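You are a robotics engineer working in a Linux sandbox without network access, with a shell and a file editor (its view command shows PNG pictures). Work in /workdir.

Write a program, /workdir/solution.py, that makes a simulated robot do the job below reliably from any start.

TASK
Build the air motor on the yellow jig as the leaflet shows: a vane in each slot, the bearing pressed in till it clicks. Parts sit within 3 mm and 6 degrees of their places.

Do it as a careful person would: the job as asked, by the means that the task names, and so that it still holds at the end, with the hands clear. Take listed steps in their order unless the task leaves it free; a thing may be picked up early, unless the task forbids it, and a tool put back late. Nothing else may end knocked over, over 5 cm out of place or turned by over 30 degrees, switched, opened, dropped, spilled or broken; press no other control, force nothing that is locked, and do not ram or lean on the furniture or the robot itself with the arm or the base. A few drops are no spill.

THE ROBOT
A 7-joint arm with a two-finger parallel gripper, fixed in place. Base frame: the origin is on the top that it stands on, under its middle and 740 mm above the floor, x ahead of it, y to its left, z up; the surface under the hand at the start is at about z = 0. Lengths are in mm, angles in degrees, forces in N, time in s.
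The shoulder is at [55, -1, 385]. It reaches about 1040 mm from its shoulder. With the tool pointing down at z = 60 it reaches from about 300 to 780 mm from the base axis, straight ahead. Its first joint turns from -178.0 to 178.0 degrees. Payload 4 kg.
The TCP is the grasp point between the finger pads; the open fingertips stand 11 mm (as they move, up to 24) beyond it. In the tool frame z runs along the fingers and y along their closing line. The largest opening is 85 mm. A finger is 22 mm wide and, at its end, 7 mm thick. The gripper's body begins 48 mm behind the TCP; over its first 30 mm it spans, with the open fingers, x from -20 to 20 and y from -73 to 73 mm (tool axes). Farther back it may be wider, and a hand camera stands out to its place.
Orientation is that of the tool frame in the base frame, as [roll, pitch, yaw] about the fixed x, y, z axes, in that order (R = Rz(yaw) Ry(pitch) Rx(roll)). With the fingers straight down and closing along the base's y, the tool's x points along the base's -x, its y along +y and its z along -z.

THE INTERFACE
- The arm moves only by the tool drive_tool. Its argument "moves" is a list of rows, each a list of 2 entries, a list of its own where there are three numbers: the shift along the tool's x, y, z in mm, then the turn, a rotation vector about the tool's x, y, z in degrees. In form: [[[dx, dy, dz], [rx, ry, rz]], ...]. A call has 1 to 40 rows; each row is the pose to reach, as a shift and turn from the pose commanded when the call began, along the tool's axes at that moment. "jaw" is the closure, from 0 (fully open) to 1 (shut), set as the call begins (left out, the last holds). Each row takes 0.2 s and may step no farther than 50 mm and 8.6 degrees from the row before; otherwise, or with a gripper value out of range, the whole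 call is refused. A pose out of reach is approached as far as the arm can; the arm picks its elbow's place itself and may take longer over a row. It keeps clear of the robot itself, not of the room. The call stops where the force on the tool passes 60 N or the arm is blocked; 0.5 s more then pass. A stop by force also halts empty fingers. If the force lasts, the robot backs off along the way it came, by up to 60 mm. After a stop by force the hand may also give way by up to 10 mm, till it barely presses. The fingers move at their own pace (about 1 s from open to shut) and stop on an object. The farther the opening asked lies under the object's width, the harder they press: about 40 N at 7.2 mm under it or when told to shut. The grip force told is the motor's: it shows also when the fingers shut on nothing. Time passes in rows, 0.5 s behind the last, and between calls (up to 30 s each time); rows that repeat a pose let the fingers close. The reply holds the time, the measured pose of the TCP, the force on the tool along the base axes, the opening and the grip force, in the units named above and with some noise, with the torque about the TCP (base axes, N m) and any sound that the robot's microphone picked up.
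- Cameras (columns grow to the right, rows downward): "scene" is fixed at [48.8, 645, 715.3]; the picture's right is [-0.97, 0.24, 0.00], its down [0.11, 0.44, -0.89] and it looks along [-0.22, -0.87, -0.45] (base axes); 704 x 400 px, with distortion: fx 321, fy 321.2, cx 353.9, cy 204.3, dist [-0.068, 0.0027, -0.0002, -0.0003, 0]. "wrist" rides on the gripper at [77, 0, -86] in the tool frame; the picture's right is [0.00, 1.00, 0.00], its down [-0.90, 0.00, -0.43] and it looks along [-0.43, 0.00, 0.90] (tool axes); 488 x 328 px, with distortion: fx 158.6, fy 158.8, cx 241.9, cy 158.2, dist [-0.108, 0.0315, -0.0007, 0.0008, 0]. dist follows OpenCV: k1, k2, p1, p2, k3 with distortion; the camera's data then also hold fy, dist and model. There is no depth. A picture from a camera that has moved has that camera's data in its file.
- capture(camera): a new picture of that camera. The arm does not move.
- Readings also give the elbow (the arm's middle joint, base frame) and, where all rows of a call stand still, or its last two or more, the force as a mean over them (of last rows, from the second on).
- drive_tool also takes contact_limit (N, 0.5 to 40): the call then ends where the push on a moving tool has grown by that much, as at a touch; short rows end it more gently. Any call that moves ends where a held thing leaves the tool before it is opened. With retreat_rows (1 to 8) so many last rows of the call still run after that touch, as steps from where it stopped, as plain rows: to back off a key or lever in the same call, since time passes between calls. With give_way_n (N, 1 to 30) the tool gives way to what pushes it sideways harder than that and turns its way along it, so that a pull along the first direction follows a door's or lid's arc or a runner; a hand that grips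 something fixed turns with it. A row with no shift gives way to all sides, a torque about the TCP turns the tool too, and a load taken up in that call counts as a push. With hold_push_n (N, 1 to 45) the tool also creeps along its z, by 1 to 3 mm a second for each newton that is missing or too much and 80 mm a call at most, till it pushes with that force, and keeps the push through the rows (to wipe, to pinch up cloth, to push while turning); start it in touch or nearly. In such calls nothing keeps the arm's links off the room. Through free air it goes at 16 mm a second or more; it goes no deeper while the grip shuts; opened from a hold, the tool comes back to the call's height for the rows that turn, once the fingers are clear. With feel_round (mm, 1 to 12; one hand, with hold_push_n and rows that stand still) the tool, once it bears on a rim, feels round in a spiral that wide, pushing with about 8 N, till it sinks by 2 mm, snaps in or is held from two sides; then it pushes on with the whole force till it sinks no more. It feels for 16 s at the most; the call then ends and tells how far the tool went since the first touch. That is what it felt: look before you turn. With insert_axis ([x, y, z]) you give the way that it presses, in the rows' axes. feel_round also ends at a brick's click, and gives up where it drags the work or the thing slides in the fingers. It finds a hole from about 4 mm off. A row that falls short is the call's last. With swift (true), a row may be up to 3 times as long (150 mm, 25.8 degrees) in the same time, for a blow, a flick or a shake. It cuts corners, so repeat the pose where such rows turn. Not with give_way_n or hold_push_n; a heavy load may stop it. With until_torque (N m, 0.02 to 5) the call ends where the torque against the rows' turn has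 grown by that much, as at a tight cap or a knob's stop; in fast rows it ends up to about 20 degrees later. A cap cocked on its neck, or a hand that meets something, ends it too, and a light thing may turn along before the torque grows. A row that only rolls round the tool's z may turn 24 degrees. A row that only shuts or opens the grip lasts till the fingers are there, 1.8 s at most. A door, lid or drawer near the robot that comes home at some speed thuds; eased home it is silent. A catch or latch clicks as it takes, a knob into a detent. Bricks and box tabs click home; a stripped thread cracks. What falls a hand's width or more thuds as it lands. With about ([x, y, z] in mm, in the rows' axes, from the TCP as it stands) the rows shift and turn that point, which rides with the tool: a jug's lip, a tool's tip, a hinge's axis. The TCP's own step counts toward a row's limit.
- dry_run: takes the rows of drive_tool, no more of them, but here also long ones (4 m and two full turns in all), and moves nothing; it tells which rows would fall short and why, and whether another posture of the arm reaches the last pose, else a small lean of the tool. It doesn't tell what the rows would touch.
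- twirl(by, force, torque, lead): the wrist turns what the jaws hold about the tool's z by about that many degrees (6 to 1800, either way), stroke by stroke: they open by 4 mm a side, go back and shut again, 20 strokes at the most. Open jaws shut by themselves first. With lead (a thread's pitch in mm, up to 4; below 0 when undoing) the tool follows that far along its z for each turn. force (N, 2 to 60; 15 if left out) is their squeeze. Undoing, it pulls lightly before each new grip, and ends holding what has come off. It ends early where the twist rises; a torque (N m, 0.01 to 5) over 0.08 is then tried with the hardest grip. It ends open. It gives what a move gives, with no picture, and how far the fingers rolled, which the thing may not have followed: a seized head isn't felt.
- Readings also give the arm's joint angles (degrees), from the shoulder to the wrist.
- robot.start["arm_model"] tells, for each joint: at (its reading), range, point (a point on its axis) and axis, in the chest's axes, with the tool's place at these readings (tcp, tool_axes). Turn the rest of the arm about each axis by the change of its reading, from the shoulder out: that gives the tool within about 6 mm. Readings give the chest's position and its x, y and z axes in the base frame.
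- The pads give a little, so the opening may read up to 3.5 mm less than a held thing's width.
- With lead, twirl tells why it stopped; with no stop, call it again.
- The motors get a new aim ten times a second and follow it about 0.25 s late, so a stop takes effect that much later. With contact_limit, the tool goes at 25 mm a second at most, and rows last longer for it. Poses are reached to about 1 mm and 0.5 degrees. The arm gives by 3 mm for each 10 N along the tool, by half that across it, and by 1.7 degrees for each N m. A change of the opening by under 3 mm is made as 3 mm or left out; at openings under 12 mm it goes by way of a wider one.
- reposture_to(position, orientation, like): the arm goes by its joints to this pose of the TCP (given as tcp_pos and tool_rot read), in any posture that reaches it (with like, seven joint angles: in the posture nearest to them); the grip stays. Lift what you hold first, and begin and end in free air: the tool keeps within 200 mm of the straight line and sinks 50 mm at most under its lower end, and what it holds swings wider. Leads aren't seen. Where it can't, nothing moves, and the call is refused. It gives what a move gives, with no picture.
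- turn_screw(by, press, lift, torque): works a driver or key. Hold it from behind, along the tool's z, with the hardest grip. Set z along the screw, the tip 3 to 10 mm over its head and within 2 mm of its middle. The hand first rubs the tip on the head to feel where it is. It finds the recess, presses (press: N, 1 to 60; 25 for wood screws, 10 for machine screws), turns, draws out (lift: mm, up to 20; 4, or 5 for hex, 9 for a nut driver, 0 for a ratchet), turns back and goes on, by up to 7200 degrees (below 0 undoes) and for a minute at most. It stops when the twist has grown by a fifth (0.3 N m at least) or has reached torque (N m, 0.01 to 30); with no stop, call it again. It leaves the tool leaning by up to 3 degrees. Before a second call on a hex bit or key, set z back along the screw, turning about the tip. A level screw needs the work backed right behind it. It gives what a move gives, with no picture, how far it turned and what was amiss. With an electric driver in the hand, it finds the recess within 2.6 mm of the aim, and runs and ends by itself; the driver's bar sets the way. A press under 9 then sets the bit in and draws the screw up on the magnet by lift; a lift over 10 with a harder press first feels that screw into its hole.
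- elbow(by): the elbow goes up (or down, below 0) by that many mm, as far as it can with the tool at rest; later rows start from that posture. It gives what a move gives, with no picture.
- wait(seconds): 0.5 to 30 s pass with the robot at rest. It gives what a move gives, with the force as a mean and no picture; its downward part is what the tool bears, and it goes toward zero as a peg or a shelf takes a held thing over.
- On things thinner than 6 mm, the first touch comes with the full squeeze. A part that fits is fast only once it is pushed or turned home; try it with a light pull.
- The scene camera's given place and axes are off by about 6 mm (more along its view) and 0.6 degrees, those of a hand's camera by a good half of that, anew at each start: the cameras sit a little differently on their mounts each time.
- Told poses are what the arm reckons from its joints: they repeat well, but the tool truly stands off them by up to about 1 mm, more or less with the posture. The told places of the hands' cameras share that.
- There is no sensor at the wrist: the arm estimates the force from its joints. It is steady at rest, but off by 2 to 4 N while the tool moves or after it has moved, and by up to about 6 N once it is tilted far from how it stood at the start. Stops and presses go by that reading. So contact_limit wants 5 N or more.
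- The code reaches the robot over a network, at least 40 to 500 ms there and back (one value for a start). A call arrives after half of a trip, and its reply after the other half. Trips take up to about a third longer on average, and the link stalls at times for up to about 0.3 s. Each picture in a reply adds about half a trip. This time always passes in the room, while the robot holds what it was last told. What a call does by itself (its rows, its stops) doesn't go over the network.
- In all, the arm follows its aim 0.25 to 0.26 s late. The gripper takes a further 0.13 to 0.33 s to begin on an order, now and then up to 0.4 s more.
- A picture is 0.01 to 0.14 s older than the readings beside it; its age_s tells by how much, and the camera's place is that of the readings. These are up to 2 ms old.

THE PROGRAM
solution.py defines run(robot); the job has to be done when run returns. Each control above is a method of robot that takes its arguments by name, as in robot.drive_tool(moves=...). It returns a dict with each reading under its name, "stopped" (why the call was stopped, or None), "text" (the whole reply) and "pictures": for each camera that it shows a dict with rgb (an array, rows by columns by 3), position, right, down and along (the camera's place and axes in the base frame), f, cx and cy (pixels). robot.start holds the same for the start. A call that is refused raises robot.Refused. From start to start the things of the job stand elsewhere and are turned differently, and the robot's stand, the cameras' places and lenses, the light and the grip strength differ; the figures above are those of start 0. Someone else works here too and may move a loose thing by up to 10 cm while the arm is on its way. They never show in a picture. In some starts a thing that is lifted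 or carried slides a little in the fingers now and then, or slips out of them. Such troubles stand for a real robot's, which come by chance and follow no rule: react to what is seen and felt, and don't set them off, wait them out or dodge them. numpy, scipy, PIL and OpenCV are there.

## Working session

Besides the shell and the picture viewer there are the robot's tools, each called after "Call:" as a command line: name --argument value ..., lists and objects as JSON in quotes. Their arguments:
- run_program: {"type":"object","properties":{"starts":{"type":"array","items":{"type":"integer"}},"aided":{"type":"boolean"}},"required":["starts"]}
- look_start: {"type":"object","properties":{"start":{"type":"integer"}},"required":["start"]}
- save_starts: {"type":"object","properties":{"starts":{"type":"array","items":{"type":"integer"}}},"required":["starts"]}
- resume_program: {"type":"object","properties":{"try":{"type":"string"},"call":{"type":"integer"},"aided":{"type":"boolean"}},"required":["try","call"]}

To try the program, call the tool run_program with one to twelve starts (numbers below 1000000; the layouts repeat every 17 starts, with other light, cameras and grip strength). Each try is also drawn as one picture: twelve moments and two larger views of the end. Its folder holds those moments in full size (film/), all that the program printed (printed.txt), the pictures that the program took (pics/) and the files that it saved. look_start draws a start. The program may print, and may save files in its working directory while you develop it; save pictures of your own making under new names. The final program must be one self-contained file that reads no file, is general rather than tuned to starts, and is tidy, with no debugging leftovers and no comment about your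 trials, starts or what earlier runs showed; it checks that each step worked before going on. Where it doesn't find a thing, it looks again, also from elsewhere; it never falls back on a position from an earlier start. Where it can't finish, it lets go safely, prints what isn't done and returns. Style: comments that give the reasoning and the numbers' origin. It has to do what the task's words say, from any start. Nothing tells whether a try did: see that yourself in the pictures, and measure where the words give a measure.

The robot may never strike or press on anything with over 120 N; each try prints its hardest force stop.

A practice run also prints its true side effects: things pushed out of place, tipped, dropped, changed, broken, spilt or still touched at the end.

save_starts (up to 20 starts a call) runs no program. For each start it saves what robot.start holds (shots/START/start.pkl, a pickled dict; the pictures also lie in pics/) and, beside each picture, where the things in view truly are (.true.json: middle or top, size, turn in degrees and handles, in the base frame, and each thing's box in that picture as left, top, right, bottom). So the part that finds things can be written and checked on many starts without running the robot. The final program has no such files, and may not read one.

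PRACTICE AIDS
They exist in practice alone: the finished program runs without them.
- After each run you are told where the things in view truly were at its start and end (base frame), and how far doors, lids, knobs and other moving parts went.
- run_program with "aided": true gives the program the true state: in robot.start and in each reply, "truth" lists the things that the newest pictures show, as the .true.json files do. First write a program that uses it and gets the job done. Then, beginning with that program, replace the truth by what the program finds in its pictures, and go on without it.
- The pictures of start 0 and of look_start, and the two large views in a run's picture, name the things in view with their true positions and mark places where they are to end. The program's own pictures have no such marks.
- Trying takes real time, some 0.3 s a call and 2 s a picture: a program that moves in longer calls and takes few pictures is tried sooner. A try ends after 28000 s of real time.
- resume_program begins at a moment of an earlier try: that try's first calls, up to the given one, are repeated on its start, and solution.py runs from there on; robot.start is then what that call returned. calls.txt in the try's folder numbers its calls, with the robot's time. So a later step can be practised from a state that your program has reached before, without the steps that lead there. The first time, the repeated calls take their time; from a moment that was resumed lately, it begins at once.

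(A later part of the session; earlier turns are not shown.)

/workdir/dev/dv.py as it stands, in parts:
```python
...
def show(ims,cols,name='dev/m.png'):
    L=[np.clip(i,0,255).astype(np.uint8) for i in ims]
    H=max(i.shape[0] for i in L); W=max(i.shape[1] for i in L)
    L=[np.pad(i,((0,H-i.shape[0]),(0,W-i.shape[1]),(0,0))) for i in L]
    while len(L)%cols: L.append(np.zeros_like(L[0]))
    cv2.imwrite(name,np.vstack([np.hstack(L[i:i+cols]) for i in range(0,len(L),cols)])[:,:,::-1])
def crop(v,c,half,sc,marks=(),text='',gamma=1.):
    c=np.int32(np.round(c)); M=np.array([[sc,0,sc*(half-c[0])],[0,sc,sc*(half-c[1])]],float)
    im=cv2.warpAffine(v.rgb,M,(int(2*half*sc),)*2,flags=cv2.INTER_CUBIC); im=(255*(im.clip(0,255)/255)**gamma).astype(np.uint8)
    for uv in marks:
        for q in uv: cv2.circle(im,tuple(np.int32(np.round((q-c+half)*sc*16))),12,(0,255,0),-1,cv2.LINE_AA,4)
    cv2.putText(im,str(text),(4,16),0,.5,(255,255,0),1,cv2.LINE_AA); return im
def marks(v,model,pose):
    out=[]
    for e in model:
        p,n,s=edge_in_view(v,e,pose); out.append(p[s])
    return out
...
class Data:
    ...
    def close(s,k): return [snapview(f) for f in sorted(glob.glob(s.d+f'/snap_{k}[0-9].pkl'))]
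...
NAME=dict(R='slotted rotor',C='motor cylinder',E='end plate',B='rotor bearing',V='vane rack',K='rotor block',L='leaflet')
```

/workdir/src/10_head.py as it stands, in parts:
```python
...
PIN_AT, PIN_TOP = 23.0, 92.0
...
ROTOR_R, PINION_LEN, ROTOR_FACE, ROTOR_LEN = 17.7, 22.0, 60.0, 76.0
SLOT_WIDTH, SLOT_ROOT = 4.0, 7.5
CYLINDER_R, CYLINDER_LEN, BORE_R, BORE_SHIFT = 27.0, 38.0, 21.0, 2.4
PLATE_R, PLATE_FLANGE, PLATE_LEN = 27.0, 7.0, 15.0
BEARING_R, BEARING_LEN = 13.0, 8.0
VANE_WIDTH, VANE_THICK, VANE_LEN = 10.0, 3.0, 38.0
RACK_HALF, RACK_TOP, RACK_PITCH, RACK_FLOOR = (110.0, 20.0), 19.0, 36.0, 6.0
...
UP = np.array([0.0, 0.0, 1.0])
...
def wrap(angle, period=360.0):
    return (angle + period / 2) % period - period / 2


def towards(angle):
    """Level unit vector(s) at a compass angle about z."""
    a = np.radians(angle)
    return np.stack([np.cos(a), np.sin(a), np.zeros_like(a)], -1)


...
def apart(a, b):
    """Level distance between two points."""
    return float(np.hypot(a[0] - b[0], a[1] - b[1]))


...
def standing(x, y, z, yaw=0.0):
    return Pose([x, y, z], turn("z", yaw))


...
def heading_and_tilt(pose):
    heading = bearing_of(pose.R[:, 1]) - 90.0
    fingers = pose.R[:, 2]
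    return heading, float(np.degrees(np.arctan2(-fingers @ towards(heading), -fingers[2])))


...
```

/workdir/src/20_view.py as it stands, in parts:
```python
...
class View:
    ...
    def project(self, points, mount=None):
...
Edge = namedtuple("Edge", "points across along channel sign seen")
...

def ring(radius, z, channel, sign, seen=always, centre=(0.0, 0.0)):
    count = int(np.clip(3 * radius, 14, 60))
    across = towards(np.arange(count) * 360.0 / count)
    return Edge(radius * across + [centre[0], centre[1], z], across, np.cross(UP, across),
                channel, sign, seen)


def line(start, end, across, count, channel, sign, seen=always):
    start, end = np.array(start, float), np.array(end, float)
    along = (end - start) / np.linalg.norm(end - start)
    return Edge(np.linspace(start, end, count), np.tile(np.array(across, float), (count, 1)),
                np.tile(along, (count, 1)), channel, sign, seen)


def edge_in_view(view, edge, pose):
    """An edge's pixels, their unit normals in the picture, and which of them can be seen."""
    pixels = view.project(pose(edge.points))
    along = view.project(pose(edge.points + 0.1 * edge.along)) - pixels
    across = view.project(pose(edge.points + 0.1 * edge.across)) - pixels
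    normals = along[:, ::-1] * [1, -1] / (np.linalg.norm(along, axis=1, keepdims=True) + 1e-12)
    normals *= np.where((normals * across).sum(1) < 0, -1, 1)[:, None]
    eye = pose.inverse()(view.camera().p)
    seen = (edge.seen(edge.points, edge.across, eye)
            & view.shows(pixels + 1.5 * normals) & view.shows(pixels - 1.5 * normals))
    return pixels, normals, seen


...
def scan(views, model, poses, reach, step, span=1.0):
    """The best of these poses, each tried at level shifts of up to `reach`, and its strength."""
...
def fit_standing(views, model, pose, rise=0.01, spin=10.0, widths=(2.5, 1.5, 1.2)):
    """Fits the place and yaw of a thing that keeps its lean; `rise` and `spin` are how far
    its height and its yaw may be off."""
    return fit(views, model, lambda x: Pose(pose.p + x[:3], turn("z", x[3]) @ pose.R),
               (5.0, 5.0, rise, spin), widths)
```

View /workdir/dev/m.png

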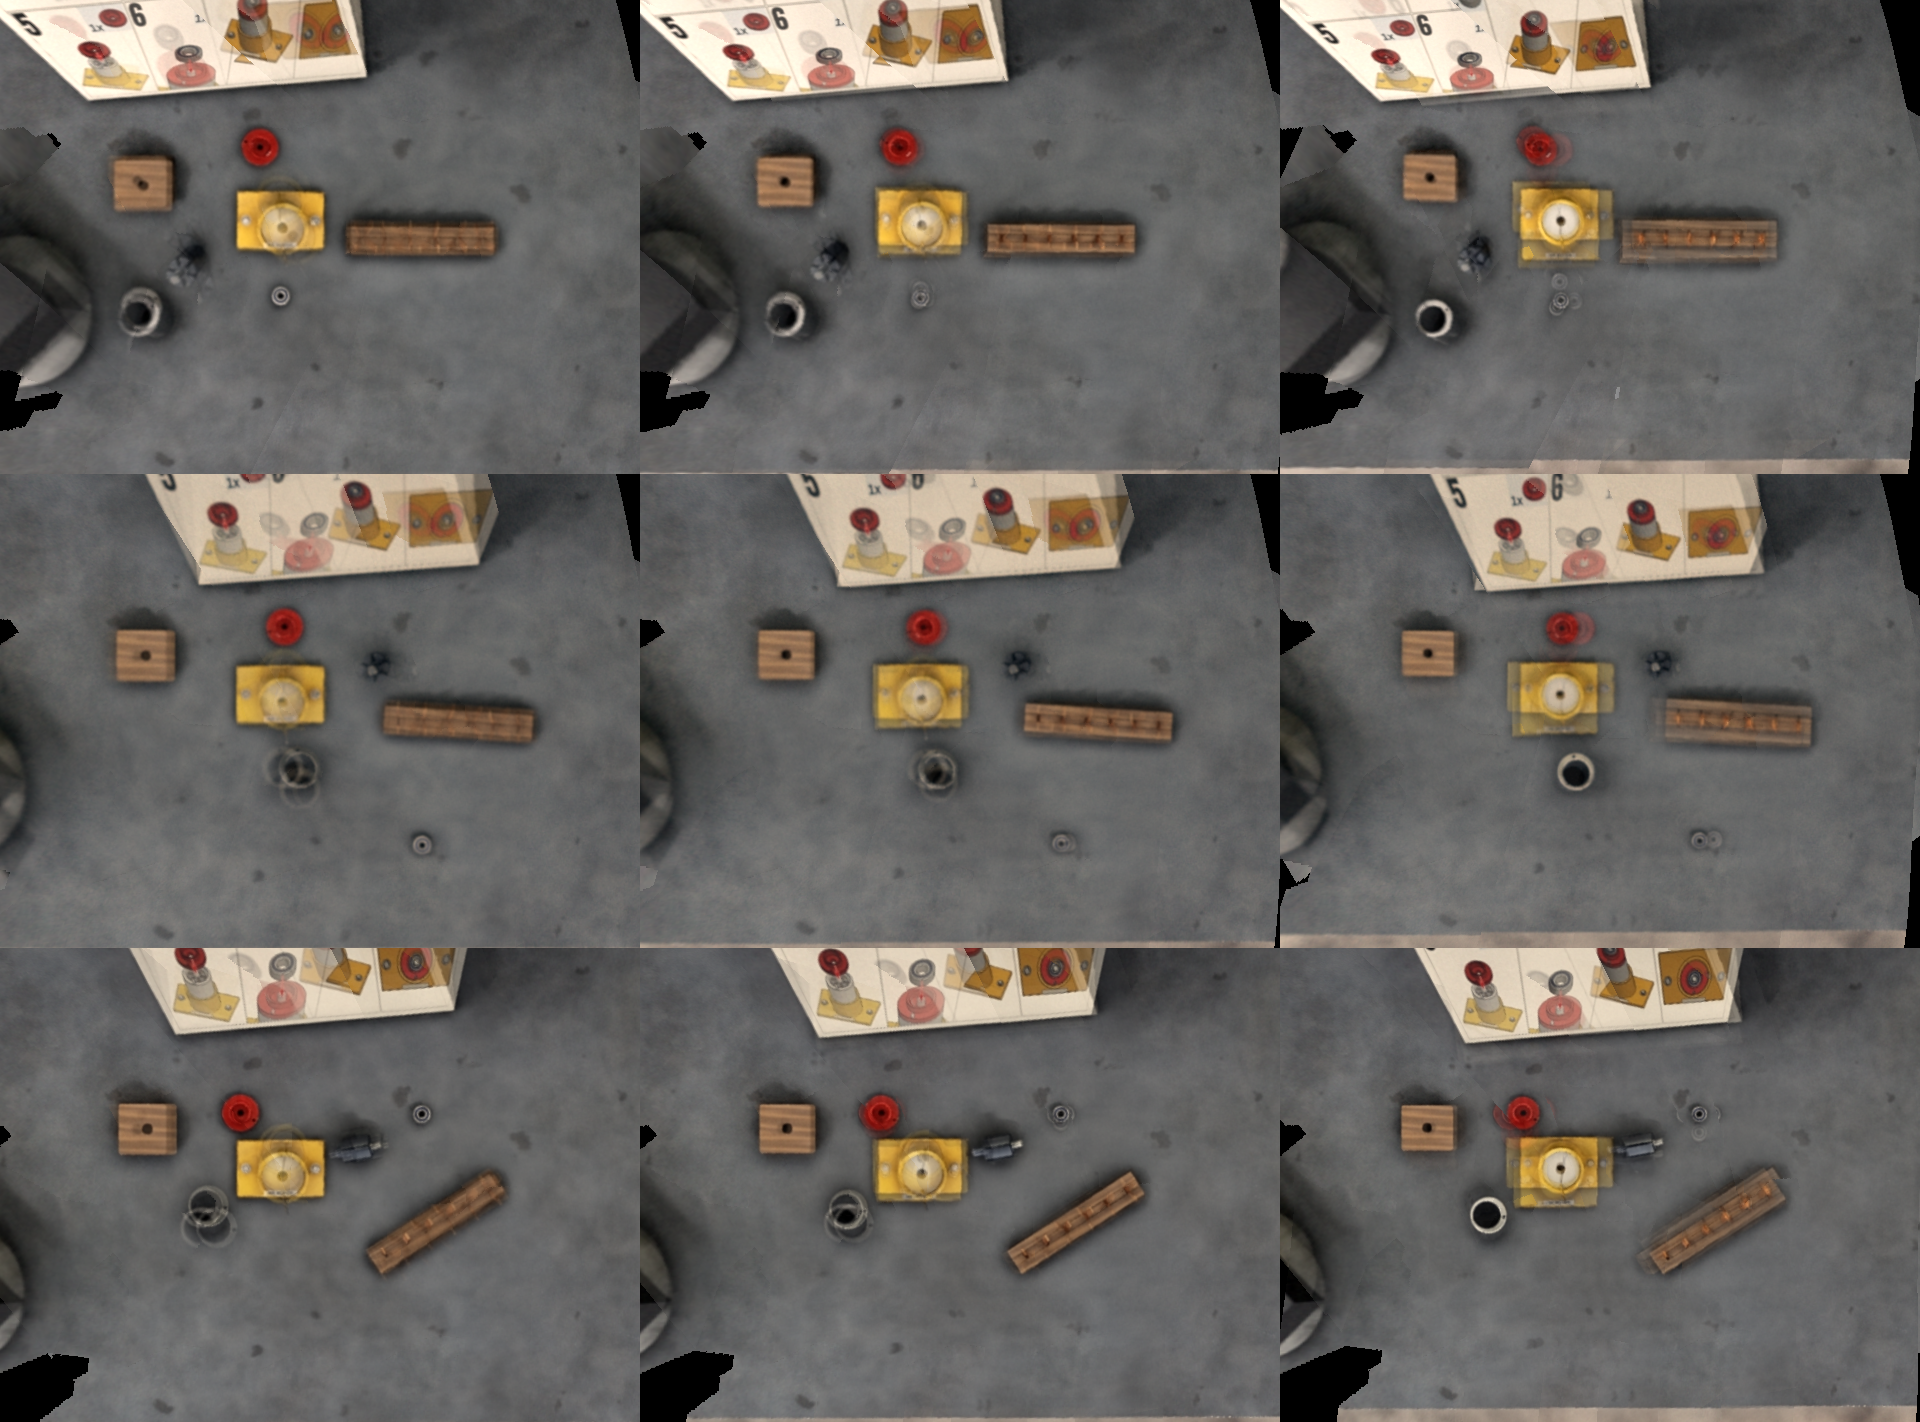

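```bash
cd /workdir; python3 - <<'EOF'
exec(open('dev/dv.py').read())
ims=[]
for n in range(17):
    d=Data(n)
    for k,half in (('R',32),('C',36),('B',22)):
        t=d.T[NAME[k]]
        for v in d.close(k):
            c=v.project(np.array([*t['centre'][:2],t['foot_top_z'][1]-(20 if k=='R' else 3)],float))
            ims.append(crop(v,c,half,80/half,text=f'{n}' if k=='R' else '',gamma=.8))
show(ims,12)
EOF
```

```text
(no output)
```

View /workdir/dev/m.png

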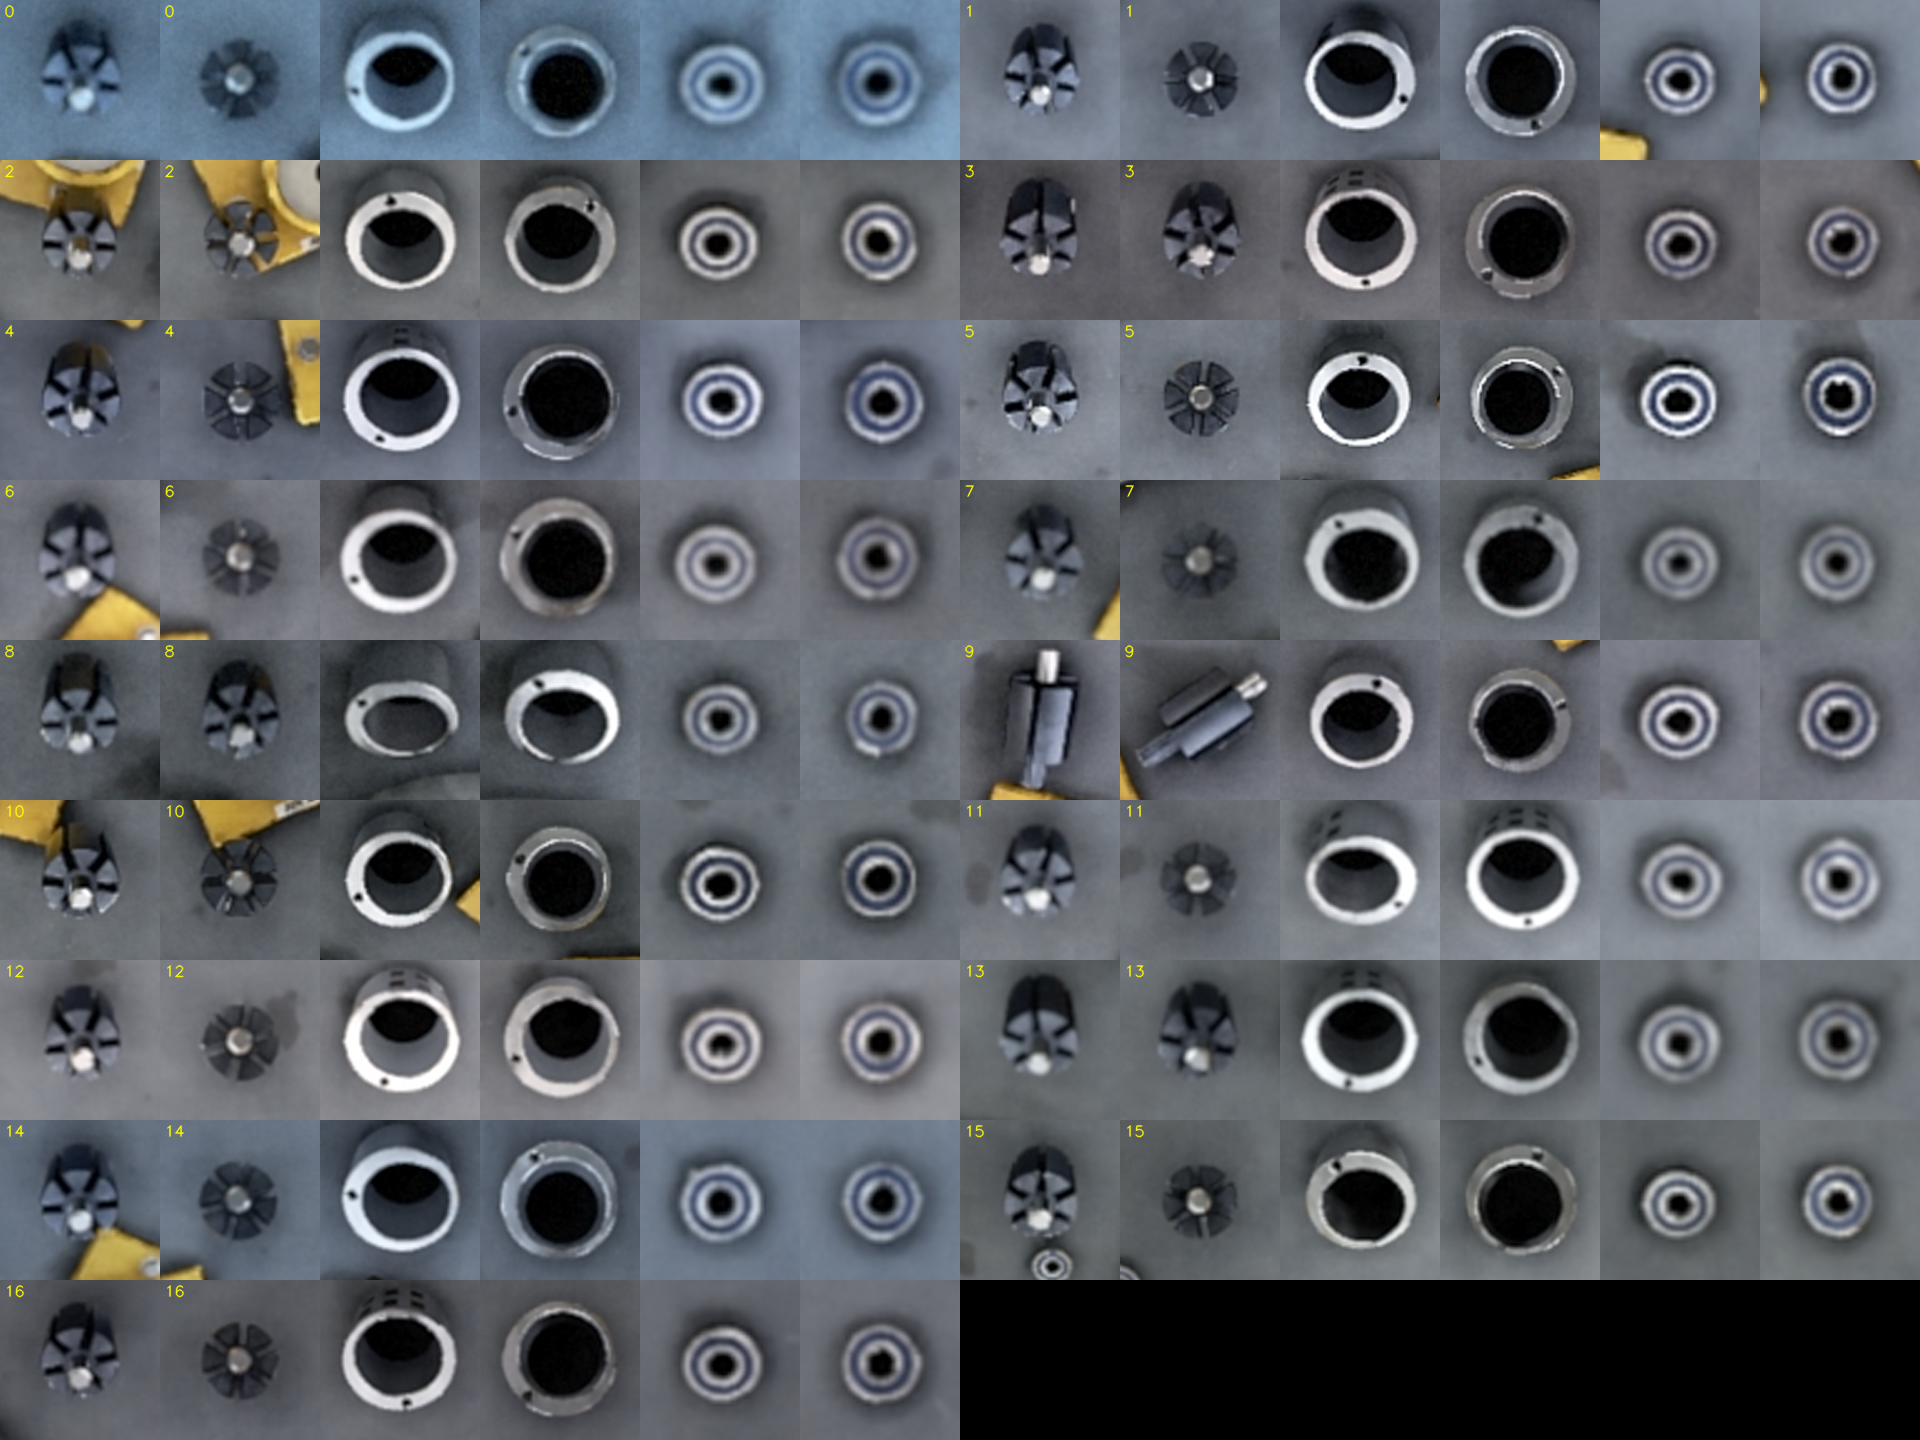

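```bash
cd /workdir; python3 - <<'EOF'
exec(open('dev/dv.py').read())
ims=[]
for n in (0,2,5,7,11,13):
    d=Data(n); t=d.T['vane rack']
    for i,v in enumerate(d.close('V')):
        p=np.array([*t['centre'][:2],30.])+(-54 if i<2 else 54)*towards(t['yaw'])
        ims.append(crop(v,v.project(p),36,3.3,text=f'{n} t{heading_and_tilt(v.tool)[1]:.0f}',gamma=.8))
show(ims,8)
EOF
```

```text
(no output)
```

View /workdir/dev/m.png

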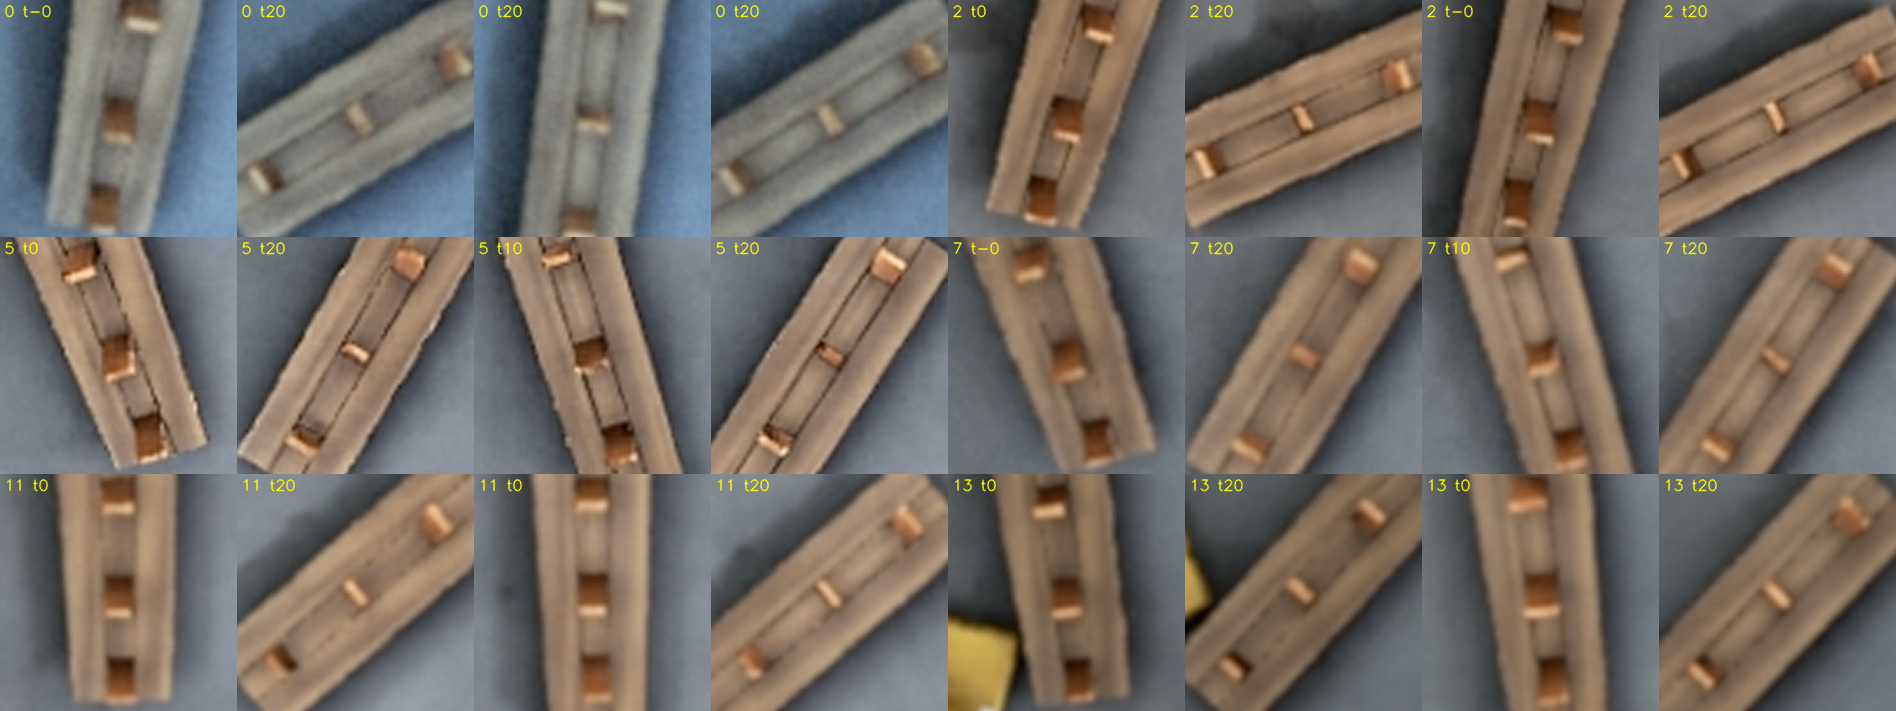

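```bash
cd /workdir; python3 - <<'EOF'
s=open('src/20_view.py').read()
s=s.replace('''def ring(radius''','''def grazing(points, across, eye):
    """The line of sight touches a round side here, to within 3 degrees."""
    sight = (eye - points)[:, :2]
    return np.abs((sight * across[:, :2]).sum(1)) < 0.053 * np.linalg.norm(sight, axis=1)


def outline(points, across, eye):
    """Of the two faces of a box that meet at the edge, the camera sees just one."""
    return np.where(across == 0, 1.0, across * (eye - points)).prod(1) < 0


def ring(radius''',1)
s=s.replace('''def edge_in_view(''','''def joined(edges):
    """Edges of the same kind as one."""
    return Edge(*(np.vstack([edge[k] for edge in edges]) for k in range(3)), *edges[0][3:])


def flank(radius, low, high, channel, sign):
    """The two straight sides of an upright cylinder's outline."""
    return joined([line(radius * out + low * UP, radius * out + high * UP, out,
                        int((high - low) / 3) + 2, channel, sign, grazing)
                   for out in towards(np.arange(0.0, 360.0, 6.0))])


def frame(half_x, half_y, z, channel, spacing, centre=(0.0, 0.0)):
    """The sides of a level rectangle that stands out in the channel."""
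    half, sides = np.array([half_x, half_y, 0.0]), []
    for out in towards(np.arange(0.0, 360.0, 90.0)):
        middle, run = [centre[0], centre[1], z] + out * half, 0.75 * np.cross(UP, out) * half
        sides.append(line(middle - run, middle + run, out,
                          int(2 * np.linalg.norm(run) / spacing) + 1, channel, -1))
    return joined(sides)


def box(half_x, half_y, height, channel, spacing):
    """The outline of an upright box that stands out in the channel."""
    half, edges = np.array([half_x, half_y, height / 2]), []
    for along in np.eye(3):
        for s, t in ((1, 1), (1, -1), (-1, 1), (-1, -1)):
            out = s * np.roll(along, 1) + t * np.roll(along, 2)
            middle, run = (UP + out) * half, 0.75 * along * half
            edges.append(line(middle - run, middle + run, out,
                              int(2 * np.linalg.norm(run) / spacing) + 1, channel, -1, outline))
    return joined(edges)


def edge_in_view(''',1)
open('src/20_view.py','w').write(s)
EOF
cat > src/35_parts.py <<'EOF'


# ---------------------------------------------------------------- the parts' looks

def rotor_face_model():
    """The slots in the rotor's face and the bright end of its shaft. Seen from about 30
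    degrees off its axis, machined faces are bright and slots and bores are dark."""
    def past_shaft(points, across, eye):
        seen = np.full(len(points), eye[2] > ROTOR_LEN)
        for z in np.linspace(ROTOR_FACE, ROTOR_LEN, 5):
            sight = points + (eye - points) * (z - ROTOR_FACE) / (eye[2] - ROTOR_FACE)
            seen &= np.hypot(sight[:, 0], sight[:, 1]) > SHAFT_R + 1.0
        return seen

    walls = []
    for out in towards(np.arange(0.0, 360.0, 60.0)):
        for side in (np.cross(UP, out), -np.cross(UP, out)):
            start = side * SLOT_WIDTH / 2 + ROTOR_FACE * UP
            walls.append(line(start + 9.0 * out, start + 16.0 * out, side, 5, "grey", 1, past_shaft))
    return [joined(walls), ring(SHAFT_R - 0.7, ROTOR_LEN, "grey", -1)]


def dowel_hole(z, channel):
    return ring(2.2, z, channel, 1, centre=(0.0, -PIN_AT))


ROTOR_FACE_EDGES = rotor_face_model()
ROTOR_SIDES = [flank(ROTOR_R - 0.2, PINION_LEN + 2, ROTOR_FACE - 2, "grey", 1)]
ROTOR_LYING = ROTOR_SIDES + [flank(SHAFT_R, ROTOR_FACE + 3, ROTOR_LEN - 2, "grey", -1),
                             flank(6.3, 2.0, PINION_LEN - 6, "grey", 0),
                             ring(SHAFT_R - 0.5, ROTOR_LEN, "grey", -1)]
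CYLINDER_EDGES = [ring(CYLINDER_R - 0.2, CYLINDER_LEN, "grey", -1),
                  ring(BORE_R, CYLINDER_LEN, "grey", 1, centre=(0.0, BORE_SHIFT)),
                  dowel_hole(CYLINDER_LEN, "grey")]
PLATE_EDGES = [ring(PLATE_R, PLATE_FLANGE, "red", -1, turned_away),
               ring(PLATE_R, PLATE_FLANGE, "r", -1, facing),
               ring(BOSS_R, PLATE_LEN, "r", -1), ring(13.35, PLATE_LEN, "r", 1),
               ring(5.0, PLATE_FLANGE, "red", 1, turned_away), dowel_hole(PLATE_FLANGE, "red")]
BEARING_EDGES = [ring(radius, BEARING_LEN, "r", sign)
                 for radius, sign in ((12.9, -1), (10.74, 1), (7.6, -1), (5.2, 1))]
VANE_EDGES = [box(VANE_WIDTH / 2, VANE_THICK / 2, VANE_LEN, "warm", 1.5)]
RACK_SLOTS = [standing((k - 2.5) * RACK_PITCH, 0.0, RACK_FLOOR, 90.0) for k in range(6)]
RACK_EDGES = [frame(*RACK_HALF, RACK_TOP, "warm", 3.0)]
RACKED_VANE = [frame(VANE_WIDTH / 2, VANE_THICK / 2, VANE_LEN, "r", 1.2)]
EOF
sed -i 's/^SLOT_WIDTH, SLOT_ROOT = 4.0, 7.5/SLOT_WIDTH, SHAFT_R = 4.0, 5.0/; s/^PLATE_R, PLATE_FLANGE, PLATE_LEN = 27.0, 7.0, 15.0/PLATE_R, BOSS_R, PLATE_FLANGE, PLATE_LEN = 27.0, 16.4, 7.0, 15.0/' src/10_head.py
cat > dev/t11.py <<'EOF'
exec(open('dev/dv.py').read())
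ims=[]
for n in range(17):
    d=Data(n); out=f'{n:2d}'
    for k,model,yaws in (('R',ROTOR_FACE_EDGES+ROTOR_SIDES,range(0,60,6)),('C',CYLINDER_EDGES,range(0,360,5)),('E',PLATE_EDGES,range(0,360,5)),('B',BEARING_EDGES,[0])):
        t=d.T[NAME[k]]; V=d.close(k); c=np.array(t['centre'],float); z=t['foot_top_z'][0]
        if t['tilt']: out+=' lying'+' '*32; continue
        t0=time.time()
        p,s=scan(V[:1],model,[standing(c[0]+1,c[1]-1,z,y) for y in yaws],3,1)
        p,sh=fit_standing(V[:1],model,p); q,sh2=fit_standing(V[1:],model,p); r,sh3=fit_standing(V,model,p,rise=4)
        e=p.p-c; per=60 if k=='R' else 360
        out+=f' |{k} {e[0]:4.1f} {e[1]:4.1f} {wrap(p.yaw-t["yaw"],per) if k!="B" else 0:4.1f} s{s:3.1f} {sh:.2f} d{apart(p.p,q.p):.1f} z{r.p[2]-z:4.1f}'
        if n in (0,5,7,12): ims.append(crop(V[0],V[0].project(p([0,0,t['foot_top_z'][1]-z-5])),32,5,marks(V[0],model,p)))
    print(out)
show(ims,8)
EOF
python3 dev/t11.py
```

```text
 0 |R -0.3 -0.3  0.2 s1.8 0.41 d1.1 z 0.6 |C -0.4  0.1 -1.2 s8.3 0.93 d0.9 z-1.4 |E  0.3 -0.1 -0.3 s6.7 0.92 d0.2 z 0.5 |B -0.4  0.5  0.0 s7.2 0.92 d0.4 z 0.2
 1 |R  0.4 -0.6  1.0 s2.2 0.40 d0.7 z-0.7 |C -0.7  0.2 -0.4 s11.8 0.99 d0.3 z 0.4 |E -0.1 -0.6  0.5 s7.6 0.96 d0.2 z-0.3 |B  0.2  0.1  0.0 s8.7 1.00 d0.2 z 0.1
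 2 |R -0.6 -0.2  1.2 s2.3 0.43 d1.4 z 3.1 |C -0.3  0.4  1.0 s11.1 1.00 d0.3 z 0.2 |E -0.5 -0.3 -0.3 s6.5 0.93 d0.4 z-0.6 |B  0.3  0.1  0.0 s10.3 1.00 d0.3 z-0.6
 3 |R -0.1  0.1  0.2 s2.8 0.44 d0.6 z 0.2 |C  0.1  0.1  0.3 s11.3 0.99 d0.8 z-0.4 |E -0.0  0.6 -1.3 s7.8 0.94 d0.6 z 0.0 |B -0.2  0.3  0.0 s9.3 1.00 d0.6 z 1.0
 4 |R  0.1 -0.5 -0.7 s3.1 0.45 d0.3 z 2.8 |C -0.3 -0.4  0.3 s11.6 1.00 d0.2 z 0.0 |E -0.0 -0.7 -0.3 s8.7 0.98 d0.1 z 0.1 |B -0.6 -0.9  0.0 s9.9 1.00 d0.3 z-0.5
 5 |R  0.8 -0.6 -0.6 s2.5 0.43 d1.2 z-0.9 |C  0.8 -0.3 -0.5 s12.2 0.97 d0.5 z 1.0 |E  0.4 -0.8  0.2 s8.6 1.00 d0.3 z-0.2 |B  1.2  0.5  0.0 s11.2 1.00 d0.6 z-0.3
 6 |R -0.0  1.4  0.8 s2.4 0.46 d1.6 z-1.8 |C -1.2  1.3  0.3 s10.1 0.95 d0.3 z-0.1 |E -0.2  0.8  1.5 s6.3 0.92 d0.2 z 0.8 |B -0.4  1.9  0.0 s7.4 0.98 d0.4 z 0.9
 7 |R -1.2 -0.5  1.3 s2.0 0.40 d1.9 z-3.4 |C -1.1  0.2 -0.8 s9.5 0.93 d0.8 z 0.8 |E -1.0 -0.3  1.5 s6.1 0.91 d0.4 z-0.4 |B -0.5  0.5  0.0 s6.7 0.97 d0.2 z-0.1
 8 |R  0.7  0.1 -0.1 s2.4 0.45 d0.2 z-0.2 |C  0.4 -1.7  3.9 s9.0 0.76 d1.0 z-0.6 |E  0.8 -0.1 -0.6 s8.0 0.97 d0.1 z-0.0 |B  0.6 -0.1  0.0 s8.1 1.00 d0.3 z 0.8
 9 lying                                 |C -0.8 -0.1  0.9 s11.3 0.99 d0.2 z 0.0 |E -0.3  0.7 -0.1 s7.6 0.98 d0.4 z-0.0 |B  0.1  0.2  0.0 s10.1 1.00 d0.5 z-0.7
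10 |R -0.2 -0.2  0.9 s2.4 0.38 d1.8 z 0.8 |C  0.2  0.3  0.5 s12.5 0.99 d0.4 z 0.1 |E  0.1  0.5  0.7 s8.3 0.96 d0.5 z-0.5 |B -0.1  0.7  0.0 s10.9 1.00 d0.2 z-0.0
11 |R -0.4  0.3  0.4 s2.2 0.45 d1.2 z-2.2 |C  0.3 -0.6 -1.4 s8.8 0.98 d0.2 z 0.1 |E  0.3  0.0 -0.3 s5.5 0.90 d0.5 z-1.0 |B  0.1  0.0  0.0 s7.2 0.91 d0.3 z-0.4
12 |R -1.0 -0.5  0.7 s2.3 0.46 d2.5 z 2.0 |C -1.0 -0.6  0.8 s9.7 0.98 d0.1 z 0.7 |E -1.2 -0.3 -0.4 s6.0 0.92 d0.2 z-0.3 |B -1.0  0.1  0.0 s8.6 0.99 d0.3 z 0.2
13 |R -0.5  0.3 -0.4 s2.8 0.47 d0.3 z-0.4 |C -0.5  0.2 -0.3 s10.5 0.94 d0.3 z 0.4 |E  0.6  0.2  0.7 s6.4 0.91 d0.2 z-0.8 |B -0.0  0.6  0.0 s7.3 0.93 d0.2 z 0.5
14 |R -0.7 -0.0  0.9 s2.2 0.43 d1.4 z 2.6 |C -0.1  0.2  0.8 s12.0 1.00 d0.3 z 0.6 |E -0.9 -0.2 -1.2 s6.1 0.87 d0.5 z 0.1 |B -0.1 -0.2  0.0 s9.1 1.00 d0.4 z 0.9
15 |R -0.6 -0.2  0.9 s2.6 0.46 d0.7 z-1.7 |C  0.0 -0.2 -0.5 s9.5 0.99 d0.3 z-0.3 |E -0.0  0.2 -1.0 s6.8 0.95 d0.5 z-1.0 |B -0.3 -0.3  0.0 s9.4 1.00 d0.3 z 0.6
16 |R -0.7  0.2  0.1 s2.3 0.40 d0.7 z 2.8 |C  0.2  0.3 -0.1 s12.2 1.00 d0.8 z-0.9 |E  0.1 -0.2 -1.4 s8.4 0.94 d0.6 z-1.1 |B -0.4 -0.1  0.0 s9.6 1.00 d0.4 z 0.3
```

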